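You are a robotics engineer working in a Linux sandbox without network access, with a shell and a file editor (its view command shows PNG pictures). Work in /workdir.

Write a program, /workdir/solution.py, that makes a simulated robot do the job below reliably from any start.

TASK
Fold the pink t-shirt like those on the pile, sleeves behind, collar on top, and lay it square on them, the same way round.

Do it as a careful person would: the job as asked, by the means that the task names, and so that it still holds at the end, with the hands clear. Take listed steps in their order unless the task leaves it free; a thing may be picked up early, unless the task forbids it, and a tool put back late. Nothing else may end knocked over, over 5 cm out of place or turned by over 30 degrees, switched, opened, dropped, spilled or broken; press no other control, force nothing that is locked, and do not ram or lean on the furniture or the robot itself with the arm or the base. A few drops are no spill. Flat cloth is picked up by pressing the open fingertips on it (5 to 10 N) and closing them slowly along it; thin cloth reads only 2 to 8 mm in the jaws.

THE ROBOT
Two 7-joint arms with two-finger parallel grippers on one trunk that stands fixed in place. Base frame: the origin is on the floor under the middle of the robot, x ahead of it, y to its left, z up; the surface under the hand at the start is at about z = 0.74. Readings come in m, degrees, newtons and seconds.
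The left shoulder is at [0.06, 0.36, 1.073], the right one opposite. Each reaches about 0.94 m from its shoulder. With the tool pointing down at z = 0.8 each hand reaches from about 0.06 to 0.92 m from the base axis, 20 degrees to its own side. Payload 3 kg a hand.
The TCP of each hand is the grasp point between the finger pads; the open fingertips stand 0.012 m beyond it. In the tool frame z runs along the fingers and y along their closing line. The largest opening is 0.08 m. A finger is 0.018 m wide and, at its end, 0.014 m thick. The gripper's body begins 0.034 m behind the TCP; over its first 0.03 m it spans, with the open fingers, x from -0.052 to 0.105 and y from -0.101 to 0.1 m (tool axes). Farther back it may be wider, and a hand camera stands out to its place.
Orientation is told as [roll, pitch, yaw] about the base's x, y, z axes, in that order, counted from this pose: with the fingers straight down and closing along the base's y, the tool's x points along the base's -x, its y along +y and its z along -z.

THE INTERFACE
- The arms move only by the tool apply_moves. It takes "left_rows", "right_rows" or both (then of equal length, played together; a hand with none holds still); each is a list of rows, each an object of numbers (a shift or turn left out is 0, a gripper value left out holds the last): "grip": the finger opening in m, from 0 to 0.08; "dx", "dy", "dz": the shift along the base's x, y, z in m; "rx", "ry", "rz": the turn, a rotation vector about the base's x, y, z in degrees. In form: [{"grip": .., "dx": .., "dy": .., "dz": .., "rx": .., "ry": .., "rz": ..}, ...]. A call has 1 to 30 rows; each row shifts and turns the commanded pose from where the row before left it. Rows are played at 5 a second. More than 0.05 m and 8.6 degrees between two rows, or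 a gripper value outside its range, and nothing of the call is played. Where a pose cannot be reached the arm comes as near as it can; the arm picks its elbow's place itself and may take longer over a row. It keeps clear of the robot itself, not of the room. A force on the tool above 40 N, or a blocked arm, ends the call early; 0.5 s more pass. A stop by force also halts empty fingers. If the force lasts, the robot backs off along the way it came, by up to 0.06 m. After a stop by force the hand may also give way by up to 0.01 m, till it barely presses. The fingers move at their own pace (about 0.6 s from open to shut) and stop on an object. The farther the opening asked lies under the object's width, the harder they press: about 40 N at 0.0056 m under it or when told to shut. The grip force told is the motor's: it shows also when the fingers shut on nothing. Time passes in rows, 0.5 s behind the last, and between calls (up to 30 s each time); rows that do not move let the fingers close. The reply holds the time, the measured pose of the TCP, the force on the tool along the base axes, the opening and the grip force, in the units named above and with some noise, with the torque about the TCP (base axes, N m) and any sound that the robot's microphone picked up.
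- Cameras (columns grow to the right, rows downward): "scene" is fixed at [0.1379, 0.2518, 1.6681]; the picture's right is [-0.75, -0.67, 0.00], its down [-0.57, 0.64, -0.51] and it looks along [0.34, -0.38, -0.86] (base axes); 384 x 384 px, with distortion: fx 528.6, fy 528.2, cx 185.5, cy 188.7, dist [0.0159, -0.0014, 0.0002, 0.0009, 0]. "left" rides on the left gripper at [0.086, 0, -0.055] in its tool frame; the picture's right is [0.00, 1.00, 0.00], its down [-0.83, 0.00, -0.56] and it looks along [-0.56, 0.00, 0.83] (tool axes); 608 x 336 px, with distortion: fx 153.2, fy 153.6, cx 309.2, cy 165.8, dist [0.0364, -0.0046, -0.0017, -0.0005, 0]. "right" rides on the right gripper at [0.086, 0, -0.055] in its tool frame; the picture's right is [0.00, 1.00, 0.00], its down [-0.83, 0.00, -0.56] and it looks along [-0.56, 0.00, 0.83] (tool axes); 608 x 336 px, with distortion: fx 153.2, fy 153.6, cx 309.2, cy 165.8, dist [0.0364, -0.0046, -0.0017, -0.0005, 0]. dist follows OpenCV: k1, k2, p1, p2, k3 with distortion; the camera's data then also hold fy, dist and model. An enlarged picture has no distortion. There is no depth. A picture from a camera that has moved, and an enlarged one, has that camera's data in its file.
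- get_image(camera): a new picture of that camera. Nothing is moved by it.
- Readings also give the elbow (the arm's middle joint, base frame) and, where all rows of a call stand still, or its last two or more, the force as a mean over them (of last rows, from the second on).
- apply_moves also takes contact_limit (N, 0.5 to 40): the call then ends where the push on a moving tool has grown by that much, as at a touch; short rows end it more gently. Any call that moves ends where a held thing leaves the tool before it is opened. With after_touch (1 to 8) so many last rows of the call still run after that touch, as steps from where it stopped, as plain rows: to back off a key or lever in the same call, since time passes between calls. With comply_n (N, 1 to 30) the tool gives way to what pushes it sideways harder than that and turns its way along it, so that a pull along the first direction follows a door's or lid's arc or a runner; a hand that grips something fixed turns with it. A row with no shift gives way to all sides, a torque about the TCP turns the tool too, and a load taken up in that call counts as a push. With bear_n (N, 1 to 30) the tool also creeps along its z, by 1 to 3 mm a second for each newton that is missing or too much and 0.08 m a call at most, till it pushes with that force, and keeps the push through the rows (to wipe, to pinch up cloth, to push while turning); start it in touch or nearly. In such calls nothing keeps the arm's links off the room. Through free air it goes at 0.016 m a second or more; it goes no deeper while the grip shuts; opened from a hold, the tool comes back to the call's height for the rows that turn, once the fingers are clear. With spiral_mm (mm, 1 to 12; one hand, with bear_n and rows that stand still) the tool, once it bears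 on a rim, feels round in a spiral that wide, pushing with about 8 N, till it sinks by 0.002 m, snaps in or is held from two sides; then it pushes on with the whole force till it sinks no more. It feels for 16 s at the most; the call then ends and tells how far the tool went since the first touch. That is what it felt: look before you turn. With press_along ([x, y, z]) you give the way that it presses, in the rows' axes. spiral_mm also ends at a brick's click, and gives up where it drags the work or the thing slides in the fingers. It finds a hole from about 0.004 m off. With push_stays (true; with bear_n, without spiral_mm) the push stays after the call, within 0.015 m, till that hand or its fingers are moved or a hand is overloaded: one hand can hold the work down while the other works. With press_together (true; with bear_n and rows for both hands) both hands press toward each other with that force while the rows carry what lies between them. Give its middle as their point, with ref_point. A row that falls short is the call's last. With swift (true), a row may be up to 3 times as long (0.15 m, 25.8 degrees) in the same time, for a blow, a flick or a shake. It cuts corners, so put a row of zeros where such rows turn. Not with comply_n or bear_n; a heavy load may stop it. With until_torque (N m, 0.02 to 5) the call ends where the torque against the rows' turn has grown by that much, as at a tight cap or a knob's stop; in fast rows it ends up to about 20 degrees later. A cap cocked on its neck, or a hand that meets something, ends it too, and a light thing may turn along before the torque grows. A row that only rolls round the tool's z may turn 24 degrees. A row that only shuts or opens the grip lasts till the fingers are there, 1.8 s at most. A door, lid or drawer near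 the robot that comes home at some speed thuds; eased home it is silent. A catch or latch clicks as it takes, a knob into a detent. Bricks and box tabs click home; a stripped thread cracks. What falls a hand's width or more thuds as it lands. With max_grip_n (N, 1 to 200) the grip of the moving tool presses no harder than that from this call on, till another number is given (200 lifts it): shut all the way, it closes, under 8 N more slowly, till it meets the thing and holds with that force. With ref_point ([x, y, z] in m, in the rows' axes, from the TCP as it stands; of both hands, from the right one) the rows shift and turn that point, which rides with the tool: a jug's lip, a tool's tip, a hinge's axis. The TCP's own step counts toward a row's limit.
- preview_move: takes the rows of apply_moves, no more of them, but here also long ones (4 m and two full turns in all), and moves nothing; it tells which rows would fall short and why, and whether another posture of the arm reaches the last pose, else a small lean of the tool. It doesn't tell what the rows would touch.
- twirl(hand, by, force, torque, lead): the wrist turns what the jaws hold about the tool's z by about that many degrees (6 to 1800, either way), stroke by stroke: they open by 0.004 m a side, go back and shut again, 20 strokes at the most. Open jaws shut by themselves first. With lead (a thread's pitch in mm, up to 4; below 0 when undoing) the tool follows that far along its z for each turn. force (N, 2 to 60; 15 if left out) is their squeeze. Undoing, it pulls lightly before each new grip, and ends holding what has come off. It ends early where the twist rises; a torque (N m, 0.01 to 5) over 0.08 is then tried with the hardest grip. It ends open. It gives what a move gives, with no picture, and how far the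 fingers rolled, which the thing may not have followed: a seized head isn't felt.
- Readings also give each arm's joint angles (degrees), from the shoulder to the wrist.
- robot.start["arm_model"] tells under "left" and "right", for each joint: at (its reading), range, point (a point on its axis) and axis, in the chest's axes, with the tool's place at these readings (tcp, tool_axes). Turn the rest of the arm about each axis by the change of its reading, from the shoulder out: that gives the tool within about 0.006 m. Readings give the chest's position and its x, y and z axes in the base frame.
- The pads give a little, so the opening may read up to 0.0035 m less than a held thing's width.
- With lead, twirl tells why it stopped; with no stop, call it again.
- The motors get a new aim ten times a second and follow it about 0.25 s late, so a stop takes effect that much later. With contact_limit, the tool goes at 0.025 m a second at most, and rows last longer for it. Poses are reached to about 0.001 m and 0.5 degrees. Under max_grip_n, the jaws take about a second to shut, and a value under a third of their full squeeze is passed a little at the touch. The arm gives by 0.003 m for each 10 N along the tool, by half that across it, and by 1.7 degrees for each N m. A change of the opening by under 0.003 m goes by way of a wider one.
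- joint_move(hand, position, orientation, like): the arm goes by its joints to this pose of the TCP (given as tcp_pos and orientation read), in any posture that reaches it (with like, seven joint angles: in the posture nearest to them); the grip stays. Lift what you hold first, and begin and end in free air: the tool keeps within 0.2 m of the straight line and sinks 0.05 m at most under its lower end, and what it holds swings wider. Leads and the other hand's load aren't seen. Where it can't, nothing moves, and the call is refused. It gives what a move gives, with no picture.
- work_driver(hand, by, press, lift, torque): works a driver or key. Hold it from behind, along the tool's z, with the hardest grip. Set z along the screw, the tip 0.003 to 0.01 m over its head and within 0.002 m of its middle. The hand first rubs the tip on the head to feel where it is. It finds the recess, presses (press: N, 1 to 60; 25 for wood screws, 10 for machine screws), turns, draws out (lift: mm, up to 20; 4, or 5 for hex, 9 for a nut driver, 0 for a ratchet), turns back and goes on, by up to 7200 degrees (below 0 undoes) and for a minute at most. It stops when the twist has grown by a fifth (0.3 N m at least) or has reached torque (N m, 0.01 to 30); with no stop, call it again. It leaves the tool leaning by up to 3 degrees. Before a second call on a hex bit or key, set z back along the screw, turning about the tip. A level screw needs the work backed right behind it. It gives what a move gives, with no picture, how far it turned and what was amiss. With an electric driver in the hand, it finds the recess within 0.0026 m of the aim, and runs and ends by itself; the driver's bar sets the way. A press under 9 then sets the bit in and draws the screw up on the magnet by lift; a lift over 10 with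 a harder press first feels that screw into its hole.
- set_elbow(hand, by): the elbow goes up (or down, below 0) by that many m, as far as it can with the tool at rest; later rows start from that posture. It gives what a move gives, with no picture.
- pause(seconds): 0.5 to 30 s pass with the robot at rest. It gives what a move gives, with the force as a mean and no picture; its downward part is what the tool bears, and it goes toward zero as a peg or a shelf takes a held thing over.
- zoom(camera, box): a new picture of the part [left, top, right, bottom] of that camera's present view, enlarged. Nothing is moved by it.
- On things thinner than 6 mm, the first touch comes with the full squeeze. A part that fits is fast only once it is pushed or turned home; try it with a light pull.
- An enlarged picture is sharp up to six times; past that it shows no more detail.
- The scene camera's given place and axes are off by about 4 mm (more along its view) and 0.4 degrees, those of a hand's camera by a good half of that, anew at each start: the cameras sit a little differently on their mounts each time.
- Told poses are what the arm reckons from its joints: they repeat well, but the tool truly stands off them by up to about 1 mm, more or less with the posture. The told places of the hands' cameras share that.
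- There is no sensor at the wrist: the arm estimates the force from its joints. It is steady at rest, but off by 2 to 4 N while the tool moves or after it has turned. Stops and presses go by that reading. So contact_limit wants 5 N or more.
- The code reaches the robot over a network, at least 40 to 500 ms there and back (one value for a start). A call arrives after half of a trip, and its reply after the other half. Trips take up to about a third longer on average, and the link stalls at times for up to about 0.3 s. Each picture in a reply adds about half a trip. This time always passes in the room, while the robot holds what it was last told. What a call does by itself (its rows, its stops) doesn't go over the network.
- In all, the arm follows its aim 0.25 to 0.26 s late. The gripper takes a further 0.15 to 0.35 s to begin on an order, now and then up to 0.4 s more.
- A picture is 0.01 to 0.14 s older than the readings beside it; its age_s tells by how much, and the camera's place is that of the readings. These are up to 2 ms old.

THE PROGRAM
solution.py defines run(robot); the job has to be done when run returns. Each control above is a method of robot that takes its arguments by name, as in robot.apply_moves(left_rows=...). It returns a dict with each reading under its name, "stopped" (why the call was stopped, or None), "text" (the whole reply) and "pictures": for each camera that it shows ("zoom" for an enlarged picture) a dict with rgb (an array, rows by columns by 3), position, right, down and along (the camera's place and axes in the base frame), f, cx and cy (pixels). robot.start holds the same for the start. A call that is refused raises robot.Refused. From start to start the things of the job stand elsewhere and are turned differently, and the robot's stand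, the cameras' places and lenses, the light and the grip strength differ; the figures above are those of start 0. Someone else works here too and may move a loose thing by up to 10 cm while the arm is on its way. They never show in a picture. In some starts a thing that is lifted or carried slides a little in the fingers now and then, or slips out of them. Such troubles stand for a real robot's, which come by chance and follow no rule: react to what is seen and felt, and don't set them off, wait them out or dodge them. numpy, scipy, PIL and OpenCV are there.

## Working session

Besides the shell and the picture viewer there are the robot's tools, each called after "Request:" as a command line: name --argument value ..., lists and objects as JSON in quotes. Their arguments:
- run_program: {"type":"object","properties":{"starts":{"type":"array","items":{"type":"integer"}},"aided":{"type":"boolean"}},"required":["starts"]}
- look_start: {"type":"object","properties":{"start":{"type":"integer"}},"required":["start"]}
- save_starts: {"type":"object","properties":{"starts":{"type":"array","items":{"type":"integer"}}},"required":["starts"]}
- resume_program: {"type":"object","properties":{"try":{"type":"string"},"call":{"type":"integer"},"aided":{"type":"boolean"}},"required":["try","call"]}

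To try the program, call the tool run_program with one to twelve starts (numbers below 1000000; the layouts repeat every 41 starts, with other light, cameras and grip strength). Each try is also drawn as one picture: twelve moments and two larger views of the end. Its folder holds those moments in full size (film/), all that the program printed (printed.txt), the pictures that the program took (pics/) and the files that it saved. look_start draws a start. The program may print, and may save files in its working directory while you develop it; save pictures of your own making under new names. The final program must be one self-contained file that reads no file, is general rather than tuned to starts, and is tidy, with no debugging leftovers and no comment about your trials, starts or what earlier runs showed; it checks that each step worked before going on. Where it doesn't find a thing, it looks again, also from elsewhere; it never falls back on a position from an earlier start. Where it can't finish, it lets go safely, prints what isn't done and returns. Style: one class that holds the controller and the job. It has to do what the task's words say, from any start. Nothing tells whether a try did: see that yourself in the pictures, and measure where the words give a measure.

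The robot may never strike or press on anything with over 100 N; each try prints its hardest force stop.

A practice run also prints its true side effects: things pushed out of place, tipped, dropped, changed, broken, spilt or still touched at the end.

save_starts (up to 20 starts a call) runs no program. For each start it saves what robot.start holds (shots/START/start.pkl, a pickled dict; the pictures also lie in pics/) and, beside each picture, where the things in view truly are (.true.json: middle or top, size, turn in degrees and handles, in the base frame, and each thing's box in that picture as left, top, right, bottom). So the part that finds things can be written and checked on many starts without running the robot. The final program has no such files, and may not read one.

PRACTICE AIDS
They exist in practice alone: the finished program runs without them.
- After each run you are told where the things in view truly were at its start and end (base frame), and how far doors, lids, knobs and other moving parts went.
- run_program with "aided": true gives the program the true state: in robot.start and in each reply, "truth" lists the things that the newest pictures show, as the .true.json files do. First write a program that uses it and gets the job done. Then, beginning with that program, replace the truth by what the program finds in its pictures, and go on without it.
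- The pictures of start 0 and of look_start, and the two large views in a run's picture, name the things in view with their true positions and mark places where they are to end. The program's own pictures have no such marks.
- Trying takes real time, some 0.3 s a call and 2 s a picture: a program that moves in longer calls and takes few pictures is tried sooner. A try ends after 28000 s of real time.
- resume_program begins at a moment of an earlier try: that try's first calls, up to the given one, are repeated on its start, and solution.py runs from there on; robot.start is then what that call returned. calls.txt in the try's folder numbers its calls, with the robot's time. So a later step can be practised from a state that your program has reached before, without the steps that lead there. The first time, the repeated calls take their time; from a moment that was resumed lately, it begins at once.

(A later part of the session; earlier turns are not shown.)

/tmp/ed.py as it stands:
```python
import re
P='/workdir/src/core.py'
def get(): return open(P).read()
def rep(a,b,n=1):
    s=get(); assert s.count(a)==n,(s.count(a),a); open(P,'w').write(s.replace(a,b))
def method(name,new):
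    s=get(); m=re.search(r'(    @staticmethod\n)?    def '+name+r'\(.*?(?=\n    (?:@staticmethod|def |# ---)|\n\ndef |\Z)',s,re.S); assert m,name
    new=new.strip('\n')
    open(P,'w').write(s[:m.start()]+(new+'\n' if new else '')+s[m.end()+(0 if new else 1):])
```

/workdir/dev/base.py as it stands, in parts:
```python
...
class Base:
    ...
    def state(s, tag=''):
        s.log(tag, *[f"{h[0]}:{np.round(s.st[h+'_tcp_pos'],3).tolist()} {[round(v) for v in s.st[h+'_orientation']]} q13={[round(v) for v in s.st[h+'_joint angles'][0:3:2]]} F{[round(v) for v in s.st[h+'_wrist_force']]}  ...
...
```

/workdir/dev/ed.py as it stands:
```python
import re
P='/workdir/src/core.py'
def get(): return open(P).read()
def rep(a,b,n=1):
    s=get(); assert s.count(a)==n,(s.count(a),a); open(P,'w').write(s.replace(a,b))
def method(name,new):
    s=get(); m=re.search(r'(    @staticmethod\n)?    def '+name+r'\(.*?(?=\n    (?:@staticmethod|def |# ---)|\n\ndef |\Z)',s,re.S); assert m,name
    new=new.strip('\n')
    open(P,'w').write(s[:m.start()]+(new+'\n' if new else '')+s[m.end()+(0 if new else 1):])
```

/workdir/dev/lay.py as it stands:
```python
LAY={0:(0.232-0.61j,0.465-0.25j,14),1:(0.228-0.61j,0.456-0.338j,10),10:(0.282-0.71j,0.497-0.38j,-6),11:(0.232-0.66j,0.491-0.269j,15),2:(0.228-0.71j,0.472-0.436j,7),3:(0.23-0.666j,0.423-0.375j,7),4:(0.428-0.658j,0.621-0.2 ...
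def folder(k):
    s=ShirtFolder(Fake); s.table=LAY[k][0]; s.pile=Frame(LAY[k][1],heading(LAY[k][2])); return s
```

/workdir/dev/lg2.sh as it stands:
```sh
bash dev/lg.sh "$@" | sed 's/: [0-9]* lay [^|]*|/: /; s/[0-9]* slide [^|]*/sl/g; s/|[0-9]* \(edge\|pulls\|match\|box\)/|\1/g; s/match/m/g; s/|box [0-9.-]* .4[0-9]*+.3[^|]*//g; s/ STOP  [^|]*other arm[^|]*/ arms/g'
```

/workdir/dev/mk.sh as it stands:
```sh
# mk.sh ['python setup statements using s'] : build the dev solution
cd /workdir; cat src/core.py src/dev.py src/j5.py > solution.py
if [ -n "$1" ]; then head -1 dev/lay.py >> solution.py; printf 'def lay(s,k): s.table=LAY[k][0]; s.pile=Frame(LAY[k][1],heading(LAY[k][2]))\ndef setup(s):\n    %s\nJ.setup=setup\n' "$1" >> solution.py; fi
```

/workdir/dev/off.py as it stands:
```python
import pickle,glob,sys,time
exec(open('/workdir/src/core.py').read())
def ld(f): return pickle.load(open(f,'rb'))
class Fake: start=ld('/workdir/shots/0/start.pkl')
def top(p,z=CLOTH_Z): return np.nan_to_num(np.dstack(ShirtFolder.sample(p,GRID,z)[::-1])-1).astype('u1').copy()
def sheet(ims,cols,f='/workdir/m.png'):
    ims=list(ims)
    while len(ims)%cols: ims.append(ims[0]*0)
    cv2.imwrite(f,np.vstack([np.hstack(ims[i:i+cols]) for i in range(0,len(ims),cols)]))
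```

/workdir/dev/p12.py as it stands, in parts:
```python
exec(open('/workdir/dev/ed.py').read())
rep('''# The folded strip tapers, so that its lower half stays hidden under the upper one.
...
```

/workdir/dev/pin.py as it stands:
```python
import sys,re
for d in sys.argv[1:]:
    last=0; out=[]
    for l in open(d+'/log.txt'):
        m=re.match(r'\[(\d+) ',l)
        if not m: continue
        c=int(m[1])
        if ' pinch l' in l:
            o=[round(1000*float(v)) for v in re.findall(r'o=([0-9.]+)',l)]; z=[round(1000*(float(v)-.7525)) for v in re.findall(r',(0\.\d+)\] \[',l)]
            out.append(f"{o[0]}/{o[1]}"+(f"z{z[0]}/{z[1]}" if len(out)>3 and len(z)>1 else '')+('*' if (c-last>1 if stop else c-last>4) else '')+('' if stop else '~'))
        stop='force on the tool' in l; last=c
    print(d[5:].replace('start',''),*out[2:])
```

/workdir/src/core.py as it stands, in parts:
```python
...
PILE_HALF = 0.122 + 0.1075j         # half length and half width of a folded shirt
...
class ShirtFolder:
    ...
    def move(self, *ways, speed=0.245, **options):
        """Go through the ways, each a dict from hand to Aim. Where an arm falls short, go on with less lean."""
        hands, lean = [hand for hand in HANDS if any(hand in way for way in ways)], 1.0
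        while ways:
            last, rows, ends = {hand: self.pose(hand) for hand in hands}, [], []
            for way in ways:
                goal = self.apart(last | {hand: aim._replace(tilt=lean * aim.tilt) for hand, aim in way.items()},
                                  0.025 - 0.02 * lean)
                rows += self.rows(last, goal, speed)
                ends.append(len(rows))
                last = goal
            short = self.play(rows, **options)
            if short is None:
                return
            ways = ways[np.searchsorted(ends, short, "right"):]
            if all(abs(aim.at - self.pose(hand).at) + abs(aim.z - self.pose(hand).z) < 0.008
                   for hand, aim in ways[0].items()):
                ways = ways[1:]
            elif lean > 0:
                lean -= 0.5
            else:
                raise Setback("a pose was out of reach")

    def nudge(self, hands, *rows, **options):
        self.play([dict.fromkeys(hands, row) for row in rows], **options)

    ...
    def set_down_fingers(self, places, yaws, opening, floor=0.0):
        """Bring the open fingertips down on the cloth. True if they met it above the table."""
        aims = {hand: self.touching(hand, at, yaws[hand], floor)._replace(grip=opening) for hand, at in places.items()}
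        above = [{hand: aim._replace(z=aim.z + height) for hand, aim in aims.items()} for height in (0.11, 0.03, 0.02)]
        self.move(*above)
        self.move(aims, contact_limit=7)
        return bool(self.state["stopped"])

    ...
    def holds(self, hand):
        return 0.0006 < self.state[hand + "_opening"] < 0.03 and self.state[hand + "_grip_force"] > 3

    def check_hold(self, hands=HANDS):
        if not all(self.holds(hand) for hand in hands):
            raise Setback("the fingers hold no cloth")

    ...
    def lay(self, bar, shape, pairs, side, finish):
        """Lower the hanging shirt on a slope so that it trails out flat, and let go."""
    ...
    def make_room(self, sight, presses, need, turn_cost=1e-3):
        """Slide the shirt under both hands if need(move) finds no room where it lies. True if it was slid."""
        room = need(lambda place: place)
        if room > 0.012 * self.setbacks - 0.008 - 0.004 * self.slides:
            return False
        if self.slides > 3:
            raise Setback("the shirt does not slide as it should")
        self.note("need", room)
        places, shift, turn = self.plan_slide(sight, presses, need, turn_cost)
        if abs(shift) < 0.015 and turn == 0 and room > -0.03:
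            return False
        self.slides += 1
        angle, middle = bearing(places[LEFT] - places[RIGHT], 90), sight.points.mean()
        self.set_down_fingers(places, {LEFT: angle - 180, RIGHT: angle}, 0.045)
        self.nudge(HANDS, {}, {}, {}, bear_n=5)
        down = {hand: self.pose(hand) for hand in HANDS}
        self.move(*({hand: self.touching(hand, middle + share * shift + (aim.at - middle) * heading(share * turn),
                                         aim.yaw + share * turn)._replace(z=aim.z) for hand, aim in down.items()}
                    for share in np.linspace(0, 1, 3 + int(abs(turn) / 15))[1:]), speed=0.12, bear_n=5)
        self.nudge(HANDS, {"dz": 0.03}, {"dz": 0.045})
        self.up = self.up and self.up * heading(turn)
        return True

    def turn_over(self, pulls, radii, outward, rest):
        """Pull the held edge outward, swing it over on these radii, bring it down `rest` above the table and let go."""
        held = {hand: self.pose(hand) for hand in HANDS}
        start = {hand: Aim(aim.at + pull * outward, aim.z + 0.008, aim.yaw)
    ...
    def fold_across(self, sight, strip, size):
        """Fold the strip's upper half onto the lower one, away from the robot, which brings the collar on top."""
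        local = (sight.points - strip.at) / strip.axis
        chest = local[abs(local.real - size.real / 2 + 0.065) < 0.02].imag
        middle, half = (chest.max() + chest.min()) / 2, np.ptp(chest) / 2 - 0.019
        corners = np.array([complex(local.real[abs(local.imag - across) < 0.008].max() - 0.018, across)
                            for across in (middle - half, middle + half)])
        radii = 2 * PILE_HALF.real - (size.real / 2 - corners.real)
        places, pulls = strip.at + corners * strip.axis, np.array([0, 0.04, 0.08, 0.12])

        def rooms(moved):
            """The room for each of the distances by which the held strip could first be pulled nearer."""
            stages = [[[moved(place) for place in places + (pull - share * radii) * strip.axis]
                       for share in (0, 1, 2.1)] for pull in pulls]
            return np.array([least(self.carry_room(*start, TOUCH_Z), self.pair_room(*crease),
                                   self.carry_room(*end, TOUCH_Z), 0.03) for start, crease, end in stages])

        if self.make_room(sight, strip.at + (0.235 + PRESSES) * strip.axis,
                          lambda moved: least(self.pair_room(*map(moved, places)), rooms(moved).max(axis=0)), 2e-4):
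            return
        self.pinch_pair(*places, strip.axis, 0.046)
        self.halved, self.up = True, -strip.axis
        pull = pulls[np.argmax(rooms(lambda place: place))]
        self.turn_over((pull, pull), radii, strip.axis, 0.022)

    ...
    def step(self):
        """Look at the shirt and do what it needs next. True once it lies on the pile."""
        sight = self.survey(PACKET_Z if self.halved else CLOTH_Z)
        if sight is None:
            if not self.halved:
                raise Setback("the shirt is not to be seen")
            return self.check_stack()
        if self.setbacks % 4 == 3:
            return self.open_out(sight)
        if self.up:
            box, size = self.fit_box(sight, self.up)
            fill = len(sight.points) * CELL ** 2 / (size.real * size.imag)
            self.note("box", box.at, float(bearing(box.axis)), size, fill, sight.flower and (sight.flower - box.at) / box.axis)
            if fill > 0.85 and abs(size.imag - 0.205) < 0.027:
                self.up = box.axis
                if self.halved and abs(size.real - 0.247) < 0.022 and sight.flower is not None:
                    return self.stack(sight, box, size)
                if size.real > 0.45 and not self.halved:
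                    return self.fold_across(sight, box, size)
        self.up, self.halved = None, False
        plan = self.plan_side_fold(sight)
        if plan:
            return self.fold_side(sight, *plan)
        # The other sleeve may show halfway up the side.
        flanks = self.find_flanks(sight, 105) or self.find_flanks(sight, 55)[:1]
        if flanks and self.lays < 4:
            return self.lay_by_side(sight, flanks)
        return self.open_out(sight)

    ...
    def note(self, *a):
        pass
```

```bash
cd /workdir && sed -n 530,752p src/core.py; cat dev/lg.sh; cat dev/e21.py; cat dev/score.py
```

```text
        aims = {hand: self.touching(hand, at, yaws[hand], floor)._replace(grip=opening) for hand, at in places.items()}
        above = [{hand: aim._replace(z=aim.z + height) for hand, aim in aims.items()} for height in (0.11, 0.03, 0.02)]
        self.move(*above)
        self.move(aims, contact_limit=7)
        return bool(self.state["stopped"])

    def pinch(self, places, yaws, opening=0.04, floor=0.0):
        self.slides = 0
        if self.set_down_fingers(places, yaws, opening, floor):
            self.nudge(places, {}, {}, {}, {"grip": 0.0}, bear_n=6)
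        else:
            self.nudge(places, {"grip": 0.0})
        missed = [hand for hand in places if not self.holds(hand)]
        if missed:
            self.nudge(missed, {"dz": 0.015}, {"grip": opening + 0.01}, {"dz": -0.013})
            self.nudge(missed, {}, {}, {}, {"grip": 0.0}, bear_n=7)
        self.check_hold(places)

    def holds(self, hand):
        return 0.0006 < self.state[hand + "_opening"] < 0.03 and self.state[hand + "_grip_force"] > 3

    def check_hold(self, hands=HANDS):
        if not all(self.holds(hand) for hand in hands):
            raise Setback("the fingers hold no cloth")

    def pinch_pair(self, one, other, closing=None, opening=0.04):
        """Pinch two places, each with the hand that suits it. True if the left hand has the first."""
        in_order = self.pair_room(one, other, closing) >= self.pair_room(other, one, closing)
        left, right = (one, other) if in_order else (other, one)
        angle = bearing(left - right, 90)
        yaw = angle if closing is None else bearing(1j * closing, angle, 180)
        self.twist = yaw - angle
        self.pinch({LEFT: left, RIGHT: right}, {LEFT: yaw - 180, RIGHT: yaw}, opening)
        return in_order

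    def let_go(self, away, opening=0.016):
        """Open a little, slip off the cloth in this direction and rise."""
        self.nudge(HANDS, {"grip": opening})
        off = {hand: self.pose(hand) for hand in HANDS}
        off = {hand: aim._replace(at=aim.at + 0.026 * away, z=aim.z + 0.007) for hand, aim in off.items()}
        self.move(off, {hand: aim._replace(z=aim.z + 0.083, grip=0.035) for hand, aim in off.items()}, speed=0.11)

    @staticmethod
    def grasp_place(sight, corner, radius=0.028):
        """A place just inside the outline, next to this corner."""
        tip = sight.outline[np.argmin(abs(sight.outline - corner))]
        return sight.points[abs(sight.points - tip) < radius].mean()

    # ------------------------------------------------------------------ spreading the shirt

    def middle(self):
        """A place over the free part of the table that both hands reach with ease."""
        return complex(np.clip(self.table.real + 0.17, 0.5, 0.6), max(self.pile.at.imag + 0.38, 0.1))

    def draw_out(self, sight):
        """Hang the shirt from one tip, trail it on the table and take its lowest tip as well."""
        tips = sight.outline[::3]
        outward = unit(tips - np.array([sight.points[abs(sight.points - tip) < 0.05].mean() for tip in tips]))
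        places, yaws = tips - 0.014 * outward, bearing(1j * outward, -70, 180)
        room = self.pinch_room(LEFT, places, yaws)[0]
        best = np.argmax(abs(tips - sight.points.mean()) - 10 * (room < 0))
        if room[best] < 0:
            raise Setback("the shirt is out of reach")
        self.pinch({LEFT: places[best]}, {LEFT: yaws[best]})
        middle = self.middle()
        end = complex(middle.real, min(middle.imag + 0.27, (self.table + TABLE_SIZE).imag - 0.175))
        self.move({LEFT: self.pose(LEFT)._replace(z=TABLE_Z + 0.25)}, {LEFT: Aim(middle, TABLE_Z + 0.66, -90)})
        self.move({LEFT: Aim(end - 0.34j, TABLE_Z + 0.58, -90)}, {LEFT: Aim(end, TABLE_Z + 0.24, -90)}, speed=0.2)
        self.check_hold([LEFT])
        trail = self.find_shirt(self.photograph(RIGHT))
        if trail is None:
            raise Setback("the trailing shirt is not to be seen")
        behind = trail.outline[trail.outline.imag < end.imag]
        tip = behind[np.argmax(abs(behind - end))]
        place = self.grasp_place(trail, tip)
        yaws = bearing(place - tip, 90, 180) + np.array([0, -30, 30, -60, 60, -90])
        fits = self.pinch_room(RIGHT, place, yaws)[0] > 0
        if not fits.any():
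            raise Setback("the shirt's lowest tip is out of reach")
        self.pinch({RIGHT: place}, {RIGHT: yaws[np.argmax(fits)]})
        self.twist = 0.0

    def lift_taut(self, depth, longest, slant=0.0, feel=True):
        """Raise the held shirt till it hangs free and draw the hands apart till its edge is taut."""
        start = self.bar()
        span = np.sqrt(start.span ** 2 + start.slant ** 2 - slant ** 2) - 0.005
        at = self.middle() + 1j * min(self.off_walls(self.middle() + 0.5j * longest) - 0.175, 0)
        bar = Bar(at, TABLE_Z + depth + 0.08, np.clip(start.angle, 50, 110), span, slant)
        self.nudge(HANDS, {"dz": 0.03}, {"dz": 0.045})
        if feel:
            self.carry(bar)
            self.check_hold()
            self.carry(bar._replace(span=max(longest, span + 0.01)), contact_limit=5)
            self.note("taut", span, self.bar().span)
            longest = self.bar().span - 0.03
        bar = bar._replace(span=longest)
        self.carry(bar)
        self.check_hold()
        return bar

    def plan_lay(self, bar, shape, pairs, side, finish):
        """Where to lay the hanging shirt down: the hands' last Bar, the way they drag it and how far.

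        shape and pairs (to be pinched next) are told along that bar and back from it.
        """
        depth = shape.imag.max()
        x, y, angle = (part.ravel() for part in np.meshgrid(
            np.arange(0.28, 0.92, 0.01), np.arange(-0.15, 0.5, 0.02), np.arange(30, 161, 5)))
        at, along = x + 1j * y, heading(angle)
        drag = side * 1j * along

        def laid(point):
            return at + point.real * along - point.imag * drag

        def hands(back, height):
            return self.carry_room(*(laid(side * bar.span / 2 + 1j * back) for side in (1, -1)), TOUCH_Z + 0.013 + height)

        strokes = depth + np.arange(-0.08, 0.141, 0.02)
        starts = np.array([np.minimum(hands(back, depth), self.off_pile(laid(1j * back)) - 0.15) for back in strokes])
        stroke = strokes[np.maximum(np.cumprod(starts > 0, axis=0).sum(axis=0) - 1, 0)]
        room = least(starts[0], hands(depth / 2, depth / 2), hands(finish[-1][0] - 0.025, finish[-1][1]),
                     *(hands(*station[:2]) for station in finish))
        cloth = least(*(self.cloth_room(laid(point) - 0.01) for point in shape))
        score = 8 * np.minimum(room, 0) + np.minimum(room, 0.01) + 3 * np.minimum(cloth, 0.015) + 0.5 * stroke
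        for one, other in pairs:
            score += 0.6 * np.minimum(self.either_room(laid(one), laid(other)), 0.02)
        score -= 0.05 * abs(laid(shape.mean()) - self.middle()) + 6e-4 * abs(angle - 88)
        best = np.argmax(score)
        self.note("lay", at[best], angle[best], side, "room", room[best], "cloth", cloth[best], "stroke", stroke[best])
        return bar._replace(at=at[best], z=TOUCH_Z + 0.013, angle=angle[best]), drag[best], stroke[best]

    def lay(self, bar, shape, pairs, side, finish):
        """Lower the hanging shirt on a slope so that it trails out flat, and let go."""
        end, drag, stroke = self.plan_lay(bar, shape, pairs, side, finish)
        depth, outward = shape.imag.max(), 40 * (side > 0)
        slope = [(stroke, depth + 0.02, 1, outward), (stroke - 0.015, depth - 0.03, 1, outward)] + finish
        self.carry(*(end._replace(at=end.at - back * drag, z=end.z + height, slant=share * bar.slant,
                                  tilt=-drag * np.radians(lean)) for back, height, share, lean in slope), speed=0.2)
        self.check_hold()
        self.let_go(drag)

    def open_out(self, sight):
        """Take the shirt by two far ends and lay it down, which leaves it doubled over at most once."""
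        self.up, self.halved, self.lays = None, False, 0
        self.draw_out(sight)
        bar = self.lift_taut(0.37, 0.58)
        shape = np.array([-bar.span / 2, bar.span / 2, 0.25 + 0.25j, -0.1 + 0.33j, 0.1 + 0.33j, -0.25 + 0.2j])
        self.lay(bar, shape, [(0.26 + 0.22j, -0.1 + 0.27j)], -1, LAY_LOOSELY)

    def lay_by_side(self, sight, flanks):
        """Hang the shirt from a hem corner and the sleeve above it, and lay it out toward the robot."""
        # Laid by its near side, the shirt keeps the same face up; laid by the far one, it turns over.
        wanted = -1 if sight.flower is None else 1
        flank = max(flanks, key=lambda flank: wanted * flank.out.real > 0)
        hem, sleeve = self.grasp_place(sight, flank.hem), self.grasp_place(sight, flank.sleeve)
        inner = flank.hem + np.array([0.05, 0.12, 0.26, 0.33]) * flank.up - 0.05 * flank.out
        if self.make_room(sight, np.r_[inner, inner - 0.09 * flank.out],
                          lambda moved: self.either_room(moved(hem), moved(sleeve))):
            return
        self.lays += 1
        collar = -1 if self.pinch_pair(hem, sleeve) else 1
        bar = self.lift_taut(0.46, 0.342, collar * (0.05 if self.lays == 1 else 0.02), False)
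        shape = collar * np.array([-0.18, 0.18, 0.27, 0.24, 0.06, -0.26]) + 1j * np.array([0, 0, 0.21, 0.32, 0.47, 0.32])
        self.lay(bar, shape, [shape[:2], shape[-2:] - 0.03j], 1, LAY_DOWN)

    # ------------------------------------------------------------------ folding

    def plan_slide(self, sight, presses, need, turn_cost):
        """Where to press on the shirt, and how to shift and turn it about its middle to give need(move) room."""
        middle = sight.points.mean()
        x, y, turn = (part.ravel() for part in np.meshgrid(
            np.arange(-0.2, 0.201, 0.0125), np.arange(-0.32, 0.321, 0.02), np.arange(-195, 196, 7.5)))
        shift = x + 1j * y

        def moved(place, share=1.0, pick=slice(None)):
            return middle + share * shift[pick] + (place - middle) * heading(share * turn[pick])

        rim = cv2.approxPolyDP(cv2.convexHull(self.cells(sight.outline)), 4, True)[:, 0]
        rim = GRID[rim[:, 1], rim[:, 0]]
        cloth = least(0.01, *(self.cloth_room(moved(place, share)) + 0.02 * (share < 1)
                              for place in rim for share in (0.33, 0.67, 1)))
        room = np.minimum(need(moved), 0.025)
        gain = 3 * room + 3 * np.minimum(room, 0) + 2 * cloth - 0.1 * abs(shift) - turn_cost * abs(turn)
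        goal = np.argmax(gain)
        # A slide that makes no room yet counts by how near it comes to the best one.
        gain = np.where(room >= min(room[goal], 0.003) - 0.005, gain,
                        gain[goal] - 0.12 + 2 * cloth - 0.3 * abs(shift - shift[goal]) - 1e-3 * abs(turn - turn[goal]))
        spread = 0.6 * abs(presses - presses[0]).max()
        presses = [place for place in presses if (abs(sight.points - place) < 0.025).sum() * CELL ** 2 > 0.0017]
        pairs = [(left, right) for left in presses for right in presses
                 if abs(left - right) > spread and self.pair_room(left, right) >= 0]
        for picks in np.array_split(np.argsort(-gain), 40) if pairs else []:
            scores = np.array([
                gain[picks] + 0.2 * abs(left - right) + ((left + right - 2 * middle) * shift[picks].conj()).real / 2
                - 100 * (least(*(self.pair_room(moved(left, share, picks), moved(right, share, picks))
                                 for share in (0.33, 0.67, 1))) < 0) for left, right in pairs])
            pair, pick = np.unravel_index(np.argmax(scores), scores.shape)
            if scores[pair, pick] > -50:
                self.note("slide", shift[picks[pick]], turn[picks[pick]], room[picks[pick]], cloth[picks[pick]], "span", abs(np.subtract(*pairs[pair])), "goal", shift[goal], turn[goal], room[goal])
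                return dict(zip(HANDS, pairs[pair])), shift[picks[pick]], turn[picks[pick]]
        raise Setback("the shirt lies where the hands cannot slide it")

    def make_room(self, sight, presses, need, turn_cost=1e-3):
        """Slide the shirt under both hands if need(move) finds no room where it lies. True if it was slid."""
        room = need(lambda place: place)
        if room > 0.012 * self.setbacks - 0.008 - 0.004 * self.slides:
            return False
        if self.slides > 3:
            raise Setback("the shirt does not slide as it should")
        self.note("need", room)
        places, shift, turn = self.plan_slide(sight, presses, need, turn_cost)
        if abs(shift) < 0.015 and turn == 0 and room > -0.03:
            return False
        self.slides += 1
        angle, middle = bearing(places[LEFT] - places[RIGHT], 90), sight.points.mean()
        self.set_down_fingers(places, {LEFT: angle - 180, RIGHT: angle}, 0.045)
        self.nudge(HANDS, {}, {}, {}, bear_n=5)
        down = {hand: self.pose(hand) for hand in HANDS}
        self.move(*({hand: self.touching(hand, middle + share * shift + (aim.at - middle) * heading(share * turn),
                                         aim.yaw + share * turn)._replace(z=aim.z) for hand, aim in down.items()}
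                    for share in np.linspace(0, 1, 3 + int(abs(turn) / 15))[1:]), speed=0.12, bear_n=5)
        self.nudge(HANDS, {"dz": 0.03}, {"dz": 0.045})
        self.up = self.up and self.up * heading(turn)
# compact log: lg.sh run [starts...]
r=$1; shift; ks="$@"; [ -z "$ks" ] && ks=$(ls -d runs/${r}_* | sed 's/.*start//' | sort -n)
for k in $ks; do echo -n "== $k: "; grep -v " OC \| l:\[\|survey v\|force on the tool changed\|hanging\|taut\|] need\|j) 0.7.. None" runs/${r}_start$k/log.txt | sed 's/^\[[0-9]* t=\([0-9]*\) w=[0-9]*\]/\1/; s/; the commanded.*//; s/stopped in //; s/the arm was //; s/out of reach, approached as far as the arm can//; s/ span .*//; s/ room .* stroke//; s/ False//; s/ None//; s/box ([^)]*)/box/; s/\(pull [0-9.]*\).*/\1/; s/ pile now.*//; s/\b0\././g; s/[()]//g' | grep -v "SETBACK row" | cut -c1-130 | tr '\n' '|'; echo; done
exec(open('/workdir/dev/off.py').read())
import re
R=[]
for d in sys.argv[1:]:
    st=pk=None
    for f in sorted(glob.glob(d+'/*survey_l.pkl')):
        p=ld(f)
        if p['pile'] is None: continue
        s=ShirtFolder(Fake); s.table=p['table']; s.pile=Frame(*p['pile']); si=s.find_shirt(p)
        if si is None: continue
        t=[t for t in p['truth'] if t['name']=='pink t-shirt'][0]; area=len(si.points)*CELL**2
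        n=complex(*t['neck'][:2]); c=complex(*t['centre'][:2]); h=np.array([complex(*q[:2]) for q in t['own_corners'][:2]])
        if 0.08<area<0.102 and abs(n-c)>.17 and not pk: st=(si,n,h,*s.fit_box(si,unit(n-c)))
        elif st and area<0.06 and not pk: pk=(si,n,h,*s.fit_box(si,unit(n-c)))
    if not pk: continue
    si,n,h,b,size=st; L=(si.points-b.at)/b.axis
    top=lambda a:L.real[abs(L.imag-a)<0.008].max(); bot=lambda a:L.real[abs(L.imag-a)<0.008].min()
    nn=((n-b.at)/b.axis).imag; hh=((h.mean()-b.at)/b.axis).imag
    tipd=L.real[L.imag>nn+.03].max()-L.real[L.imag<nn-.03].max(); rd=top(.075)-top(-.075); hd=bot(.06)-bot(-.06)
    cen=lambda a:(L.imag[abs(L.real-a)<.01].max()+L.imag[abs(L.real-a)<.01].min())/2
    sag=cen(0)-(cen(.18)+cen(-.18))/2
    a1=((pk[1]-n)/b.axis).imag; a2=((pk[2].mean()-h.mean())/b.axis).imag
    fs=glob.glob(d+'/*check_stack*pkl'); fin=np.nan
    if fs:
        p=ld(sorted(fs)[0]); t=[t for t in p['truth'] if t['name']=='pink t-shirt'][0]
        fin=((complex(*t['neck'][:2])-np.mean([complex(*q[:2]) for q in t['own_corners'][:2]]))/-p['pile'][1]).imag-(nn-hh)
    R.append([tipd,rd,hd,sag,a1,a2,a1-a2,fin]); print(d[5:].replace('start','').ljust(8),*[f'{v*1000:5.0f}' for v in R[-1]], round(float(bearing(b.axis))), round(abs(pk[2].mean()-h.mean()),2))
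R=np.array(R); R=R[~np.isnan(R[:,-1])]; print('tipd rd hd sag neck hem rel fin'); print(R.mean(0).round(4),R.std(0).round(4)); print(np.corrcoef(R.T)[-4:].round(2))
# score.py pkls: truth of the stacked packet in the true pile frame
exec(open('/workdir/dev/off.py').read())
for f in sys.argv[1:]:
    p=ld(f); T=p['truth']; t=[t for t in T if t['name']=='pink t-shirt'][0]; P=max([t for t in T if t['name'].startswith('folded')],key=lambda t:t['centre'][2],default=None)
    if len(sys.argv)==2: print(t); print(P)
    if P is None: print(f,'no pile'); continue
    c=complex(*P['centre'][:2]); ax=heading([v for k,v in P.items() if 'turn' in k or 'yaw' in k][0]+90)
    L=lambda q:(complex(*q[:2])-c)/ax
    C=np.array([L(q) for q in t['corners']]); C=C[np.argsort(np.angle(C))]
    mm=lambda z:f"{z.real*1000:4.0f},{z.imag*1000:4.0f}"
    print(f.split('/')[1][:12].ljust(12),'NR',mm(C[0]),'FR',mm(C[1]),'FL',mm(C[2]),'NL',mm(C[3]),'neck',mm(L(t['neck'])),'mid',mm(L(t['centre'])),'top',t['top_z'],'pile est',mm((p['pile'][0]-c)/ax),round(float(bearing(p['pile'][1]/ax)),1))
```

```bash
cd /workdir && python dev/e21.py runs/029_* runs/030_* 2>&1 | tail -32; python dev/score.py runs/030*/*check_stack*pkl
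```

```text
029_83      13    17    15    -3    -4     1    -6   -21 180 0.05
029_84       7    13     3     3    -2    -4     1   -37 168 0.1
029_85      10     6     9     6    -5     4    -9   -15 166 0.01
029_86       9     1    12    -5    -7    -3    -4   -21 163 0.13
029_87      -4    10   -10    -5    -8    -6    -2   -19 163 0.01
029_88       5     2    18    -0     1   -10    11   -18 158 0.13
029_89      14    13    -4    -1   -10    -7    -3   nan 166 0.01
029_91      10     3     6     4    -7   -32    25    32 160 0.07
029_92      11     7    14    -0    -6     9   -15   -32 168 0.02
029_93       8     8     8    -3    -6     2    -8   -21 162 0.09
030_100     12    16    12    -1    -7     5   -12   -33 168 0.05
030_101     12    14    10     3   -10     5   -16   -14 162 0.05
030_129     14    21    27     3    -9    -1    -8   -24 162 0.12
030_131     10    26     6    -2   -16    17   -33   nan 162 0.13
030_132      9     2    12     3     0    -5     5     5 158 0.06
030_94      15     1     9    -1    -0     5    -5   -24 163 0.01
030_95      12    13     6     3   -16     8   -24   -40 161 0.01
030_96      18    11    17     6   -12   -37    25    31 179 0.08
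030_97      11    10    11     1    -3   -47    44    24 162 0.1
030_98      13    13     9    -1    -5     1    -6   -28 165 0.14
030_99       9     7    13     1   -10     8   -18   -32 165 0.09
tipd rd hd sag neck hem rel fin
[ 0.0103  0.0092  0.0107  0.0006 -0.0062 -0.005  -0.0011 -0.0151] [0.0045 0.0056 0.0071 0.0031 0.0042 0.0156 0.0165 0.0214]
[[-0.21 -0.44  0.05 -0.19  1.   -0.08  0.34  0.06]
 [-0.04  0.12 -0.05 -0.27 -0.08  1.   -0.97 -0.89]
 [-0.01 -0.22  0.06  0.2   0.34 -0.97  1.    0.86]
 [ 0.14 -0.26  0.08  0.4   0.06 -0.89  0.86  1.  ]]
030_start100 NR -105,-103 FR  114,-112 FL  112, 100 NL -113,  98 neck  114,  14 mid   -1,   1 top 0.837 pile est    3,  -2 0.0
030_start101 NR -123,-101 FR   94,-119 FL  123,  85 NL -110, 105 neck  108,   2 mid  -11,  -5 top 0.835 pile est    3,  -5 -0.0
030_start129 NR -112,-101 FR  113,-103 FL  112, 111 NL -116,  98 neck  119,   2 mid   -4,  -1 top 0.838 pile est    1,   0 0.0
030_start132 NR -125,-101 FR  115,-108 FL  121,  91 NL -119, 104 neck  126,  -7 mid  -10,  -2 top 0.836 pile est   -0,   1 0.0
030_start94  NR -105, -98 FR  121, -98 FL  116, 104 NL -112, 101 neck  120,   8 mid   -0,   3 top 0.838 pile est    2,  -0 -0.0
030_start95  NR -122, -91 FR  101,-116 FL  113,  96 NL  -94, 107 neck  122,   1 mid   -0,  -2 top 0.837 pile est    2,  -1 -1.0
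030_start96  NR -125, -95 FR  118,-120 FL  121,  95 NL -113, 103 neck  131, -20 mid   -5,  -2 top 0.837 pile est    1,  -2 0.0
030_start97  NR -107,-109 FR  109,-138 FL  119,  96 NL -117,  81 neck  129, -14 mid    3, -16 top 0.84 pile est    0,  -4 0.0
030_start98  NR -112,-107 FR  117,-120 FL  103, 117 NL -113,  97 neck  125,  21 mid   -0,  -3 top 0.834 pile est    2,  -5 0.0
030_start99  NR -112,-103 FR  120, -79 FL  100, 119 NL -113, 104 neck  119,  25 mid   -5,   6 top 0.836 pile est   -2,   1 0.0
```

```bash
cd /workdir && cp src/core.py src/core_030.py && cat > /tmp/e.py <<'EOF'
exec(open('/workdir/dev/ed.py').read())
method('pinch','''
    def pinch(self, places, yaws, opening=0.04, floor=0.0):
        self.slides = 0
        if self.set_down_fingers(places, yaws, opening, floor) or self.setbacks:
            self.nudge(places, {}, {}, {}, {"grip": 0.0}, bear_n=6)
        else:
            self.nudge(places, {"grip": 0.0})
        # With one hand holding on, a second try of the other would pull the cloth askew.
        if not any(self.holds(hand) for hand in places):
            self.nudge(places, {"dz": 0.015}, {"grip": opening + 0.01}, {"dz": -0.013})
            self.nudge(places, {}, {}, {}, {"grip": 0.0}, bear_n=7)
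        self.check_hold(places)
''')
rep("0.025 - 0.02 * lean)","0.028 - 0.016 * lean)")
rep('''        corners = np.array([complex(local.real[abs(local.imag - across) < 0.008].max() - 0.018, across)
                            for across in (middle - half, middle + half)])
        radii = 2 * PILE_HALF.real - (size.real / 2 - corners.real)
''','''        threads = [local.real[abs(local.imag - middle - across) < 0.008] for across in (-half, half, -0.055, 0.055)]
        corners = np.array([threads[0].max(), threads[1].max()]) - 0.026 + 1j * (middle + np.array([-half, half]))
        # The fold follows the weave, which lies a little askew.
        skew = (threads[3].max() + threads[3].min() - threads[2].max() - threads[2].min()) / 0.22
        self.note("skew", skew)
        radii = 2 * PILE_HALF.real - size.real / 2 + corners.real - np.clip(0.6 * skew, -0.06, 0.06) * np.array([-half, half])
''')
rep("if fill > 0.85 and","if fill > (0.8 if self.halved else 0.85) and")
EOF
python /tmp/e.py; python dev/pin.py runs/029_* runs/030_* 2>&1 | cut -c1-150; bash dev/lg2.sh 030 127 131 97
```

```text
029_82 3/4 3/4 3/3z3/2~ 2/5z5/4
029_83 3/4 3/4 3/3z2/3 4/4z4/4 8/6z9/8
029_84 3/3 3/2 3/3z2/2 2/3z4/4 7/6z8/7
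029_85 3/3~ 3/4 3/3z2/2 4/4z4/4 8/8z8/8
029_86 3/3 2/3 4/4z2/3 2/4z4/4 7/6z8/8 80/4
029_87 3/3~ 3/4 3/3z2/2 4/3z4/4 6/7z8/7
029_88 3/3~ 3/3~ 3/3z2/2~ 2/4z5/5 8/6z8/9
029_89 3/4 3/3 3/3z2/3~ 4/5z4/4 7/80 6/3z228/2*~
029_90 3/3~ 3/3 3/3z2/5 3/4z4/4 3/4z2/3
029_91 3/3 3/3 3/2z2/2 3/4z4/4* 5/6z8/8 80/4
029_92 3/3 3/3 4/2z2/3 4/3z4/4 6/7z8/8
029_93 3/3~ 3/3 3/3z2/3 8/4z4/4 7/8z9/8
030_100 3/3~ 3/3 3/3z2/4 5/4z4/4 7/7z9/8
030_101 3/3 4/3 3/3z2/2 46/46z12/13~ 7/3z4/4 7/7z9/7
030_127 3/4 3/3~ 3/3z2/3~ 3/3z2/4 3/3z5/2 3/80~ 3/4z228/3*~
030_129 4/4 4/4 2/2z3/4 6/6z5/5 8/8z11/9
030_131 4/4 4/3~ 3/3z2/2 7/4z4/4 5/80 4/80 4/4z227/1*~
030_132 3/5~ 3/4 3/3z3/2 6/8z5/5~ 5/4z5/4 8/8z8/9
030_94 3/3 3/3 3/3z2/4 3/4z5/4~ 4/4z4/4 6/5z9/8
030_95 3/3 3/3 3/3z2/3 2/4z4/3 7/7z11/8
030_96 3/4 3/4 3/2z2/1 5/4z4/4* 6/8z8/8
030_97 3/3~ 3/3 4/3z2/4~ 8/4z4/4* 5/5z4/8 80/8
030_98 3/3~ 3/4 4/4z2/4~ 4/5z4/4 8/7z7/8
030_99 3/2~ 3/3 2/3z5/3~ 2/4z4/4 7/7z7/8
== 127: 56 lay .46+.21j 90 1 .39|m .883 1, -1 .009 75.0|81 lay .46+.21j 90 1 .39|m .912 1, -1 .009 75.0|pulls [.014 .015]|m .922 -1, .01 72.0|sl|m .882 -1, .012 76.5|139 lay .46+.21j 90 1 .39|m .905 1, -1 .013 76.5 True|sl|m .845 1, -1 .011 79.5 True|181 lay .46+.21j 90 1 .39|m .892 1, -1 .006 78.0|199 faults [.02-.025j .04-.043j]|236 lay .91+.15j 100 -1 .45|
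== 131: 68 lay .46+.11j 90 1 .45|m .933 1, -1 .006 72.0|pulls [.021 .018]|m .947 -1, .007 72.0|edge .001 .091|sl|m .946 -1, .007 87.0|edge .001 .091|box 88.099 .487+.205j .912|sl|box 162.188 .498+.204j .906|box -16.277 .26+.209j .845 .009+0j|209 SETBACK the trailing shirt is not to be seen|256 lay .85+.09j 85 -1 .47|
== 97: 59 lay .44+.27j 90 1 .39|m .925 1, -1 .007 73.5|pulls [.045 .029]|m .942 -1, .006 72.0|edge .002 .099|sl|m .947 -1, .007 72.0|edge .002 .095|box 74.291 .481+.197j .952|sl|box 162.572 .481+.198j .944|box -25.413 .256+.219j .889 .026-.011j|214 stack .021 .018-.01j -2.696 [.009 .002 .013 .022]|222 SETBACK the shirt did not lie square on the pile|
```

```bash
cd /workdir && python - <<'EOF'
exec(open('dev/lay.py').readline())
for k,v in (LAY.items() if isinstance(LAY,dict) else enumerate(LAY)): print(k,v)
EOF
for d in runs/030_*; do echo $d $(tail -1 $d/log.txt | cut -c1-30); done; nproc; cat src/dev.py | head -0; cat dev/fake.py
```

```text
0 ((0.232-0.61j), (0.465-0.25j), 14)
1 ((0.228-0.61j), (0.456-0.338j), 10)
10 ((0.282-0.71j), (0.497-0.38j), -6)
11 ((0.232-0.66j), (0.491-0.269j), 15)
2 ((0.228-0.71j), (0.472-0.436j), 7)
3 ((0.23-0.666j), (0.423-0.375j), 7)
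4 ((0.428-0.658j), (0.621-0.269j), 21)
5 ((0.332-0.606j), (0.56-0.294j), 21)
6 ((0.436-0.66j), (0.703-0.289j), 28)
7 ((0.23-0.562j), (0.405-0.248j), -16)
8 ((0.434-0.658j), (0.721-0.42j), 24)
9 ((0.332-0.562j), (0.559-0.196j), 13)
runs/030_start100 [93 t=216 w=1416] end OC [[0.5
runs/030_start101 [100 t=246 w=1512] end OC [[0.
runs/030_start127 [108 t=246 w=1480] end OC [[0.
runs/030_start129 [92 t=252 w=1570] end OC [[0.7
runs/030_start131 [108 t=264 w=1634] end OC [[0.
runs/030_start132 [118 t=266 w=1538] end OC [[0.
runs/030_start94 [111 t=258 w=1480] end OC [[0.
runs/030_start95 [99 t=258 w=1543] end OC [[0.5
runs/030_start96 [86 t=232 w=1538] end OC [[0.5
runs/030_start97 [102 t=233 w=1505] end OC [[0.
runs/030_start98 [92 t=210 w=1359] end OC [[0.7
runs/030_start99 [84 t=196 w=1356] end OC [[0.7
2
# kinematic dry run to catch coding errors
import pickle,sys,os,numpy as np
from scipy.spatial.transform import Rotation as Rot
ld=lambda f: pickle.load(open(f,'rb'))
class R:
    class Refused(Exception): pass
    def __init__(s,pl,pr):
        s.start=ld('/workdir/shots/0/start.pkl'); s.s=dict(s.start); s.s.update(pictures={},stopped=None,text=''); s.p={'left':[ld(f) for f in pl],'right':[ld(pr)]}; s.k={'left':0,'right':0}
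    def apply_moves(s,**k):
        for h in('left','right'):
            rows=k.get(h+'_rows',[]); assert len(rows)<=30
            for r in rows:
                assert all(isinstance(v,(float,int)) for v in r.values()),r
                d=np.array([r.get(a,0) for a in('dx','dy','dz')]); w=np.array([r.get(a,0) for a in('rx','ry','rz')]); m=3 if k.get('swift') else 1
                assert np.linalg.norm(d)<=.05*m and np.linalg.norm(w)<=8.6*m,r
                s.s[h+'_tcp_pos']=(s.s[h+'_tcp_pos']+d).tolist(); s.s[h+'_orientation']=(Rot.from_rotvec(w,degrees=True)*Rot.from_euler('xyz',s.s[h+'_orientation'],degrees=True)).as_euler('xyz',degrees=True).tolist()
                if 'grip' in r: s.s[h+'_opening']=max(r['grip'],.003); s.s[h+'_grip_force']=40*(r['grip']==0)
        s.s['t']+=.7+.2*max(len(k.get(h+'_rows',[])) for h in('left','right')); return dict(s.s)
    def preview_move(s,**k): return dict(stopped=None,text='every row is in reach',pictures={})
    def pause(s,**k): return dict(s.s)
    joint_move=set_elbow=pause
    def zoom(s,camera,box):
        p=dict(s.p[camera][s.k[camera]%len(s.p[camera])]); s.k[camera]+=1; return dict(stopped=None,text='',pictures={'zoom':p},truth=p['truth'])
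r=R([os.path.abspath(f) for f in sys.argv[2:]],os.path.abspath(sys.argv[1])); os.system('rm -rf /tmp/fk; mkdir /tmp/fk'); os.chdir('/tmp/fk'); g={}; exec(compile(open('/workdir/solution.py').read(),'/workdir/solution.py','exec'),g)
try: g['run'](r)
finally: os.system('cut -c1-200 log.txt | grep -v " OC " | tail -40')
```

```bash
cd /workdir && cat > /tmp/e.py <<'EOF'
exec(open('/workdir/dev/ed.py').read())
rep('''                return True
        place = self.pile.at + 0.05''','''                return True
        if self.state["t"] > self.limit - 300:
            print("The shirt is on the pile, but does not lie square on it.")
            return True
        place = self.pile.at + 0.05''')
EOF
python /tmp/e.py; bash dev/mk.sh 's.limit=570'; d=runs/028_start49; python dev/fake.py $d/v03*r.pkl $d/v{01,04,06,08,10,12,14,16}*l.pkl 2>&1 | cut -c1-120 | tail -12
```

```text
[141 t=248 w=7] box (0.552+0.083j) 90.256 (0.489+0.197j) 0.92 None
[141 t=248 w=7] skew 0.123
[141 t=248 w=7] need -0.133
[141 t=248 w=8] slide (0.15+0.02j) 75.0 0.014 0.01 span 0.237 goal (0.15+0.02j) 75.0 0.014
[149 t=263 w=8] survey v30 area 0.09 table (0.432-0.666j) pile (0.718-0.419j) 24.0
[149 t=263 w=8] box (0.703-0.022j) 164.564 (0.494+0.198j) 0.917 None
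[149 t=263 w=8] skew 0.117
[152 t=269 w=8] pinch l:[0.5289,0.1096,0.7533] [0,0,-105] q[2,0,0,49] F[0,0,0] o=0.003 r:[0.4751,-0.0399,0.7533] [0,0,75
[159 t=282 w=8] survey v32 area 0.044 table (0.432-0.666j) pile (0.718-0.419j) 24.0
[159 t=282 w=8] box (0.705-0.038j) -11.328 (0.245+0.201j) 0.9 (0.008+0.001j)
[162 t=287 w=8] pinch l:[0.6162,0.0715,0.7533] [0,0,-101] q[2,0,0,49] F[0,0,0] o=0.003 r:[0.5831,-0.0939,0.7533] [0,0,79
[170 t=305 w=8] stack 0.002 (-0.023+0.014j) 2.276 [-0.02  -0.     0.003 -0.015]
```

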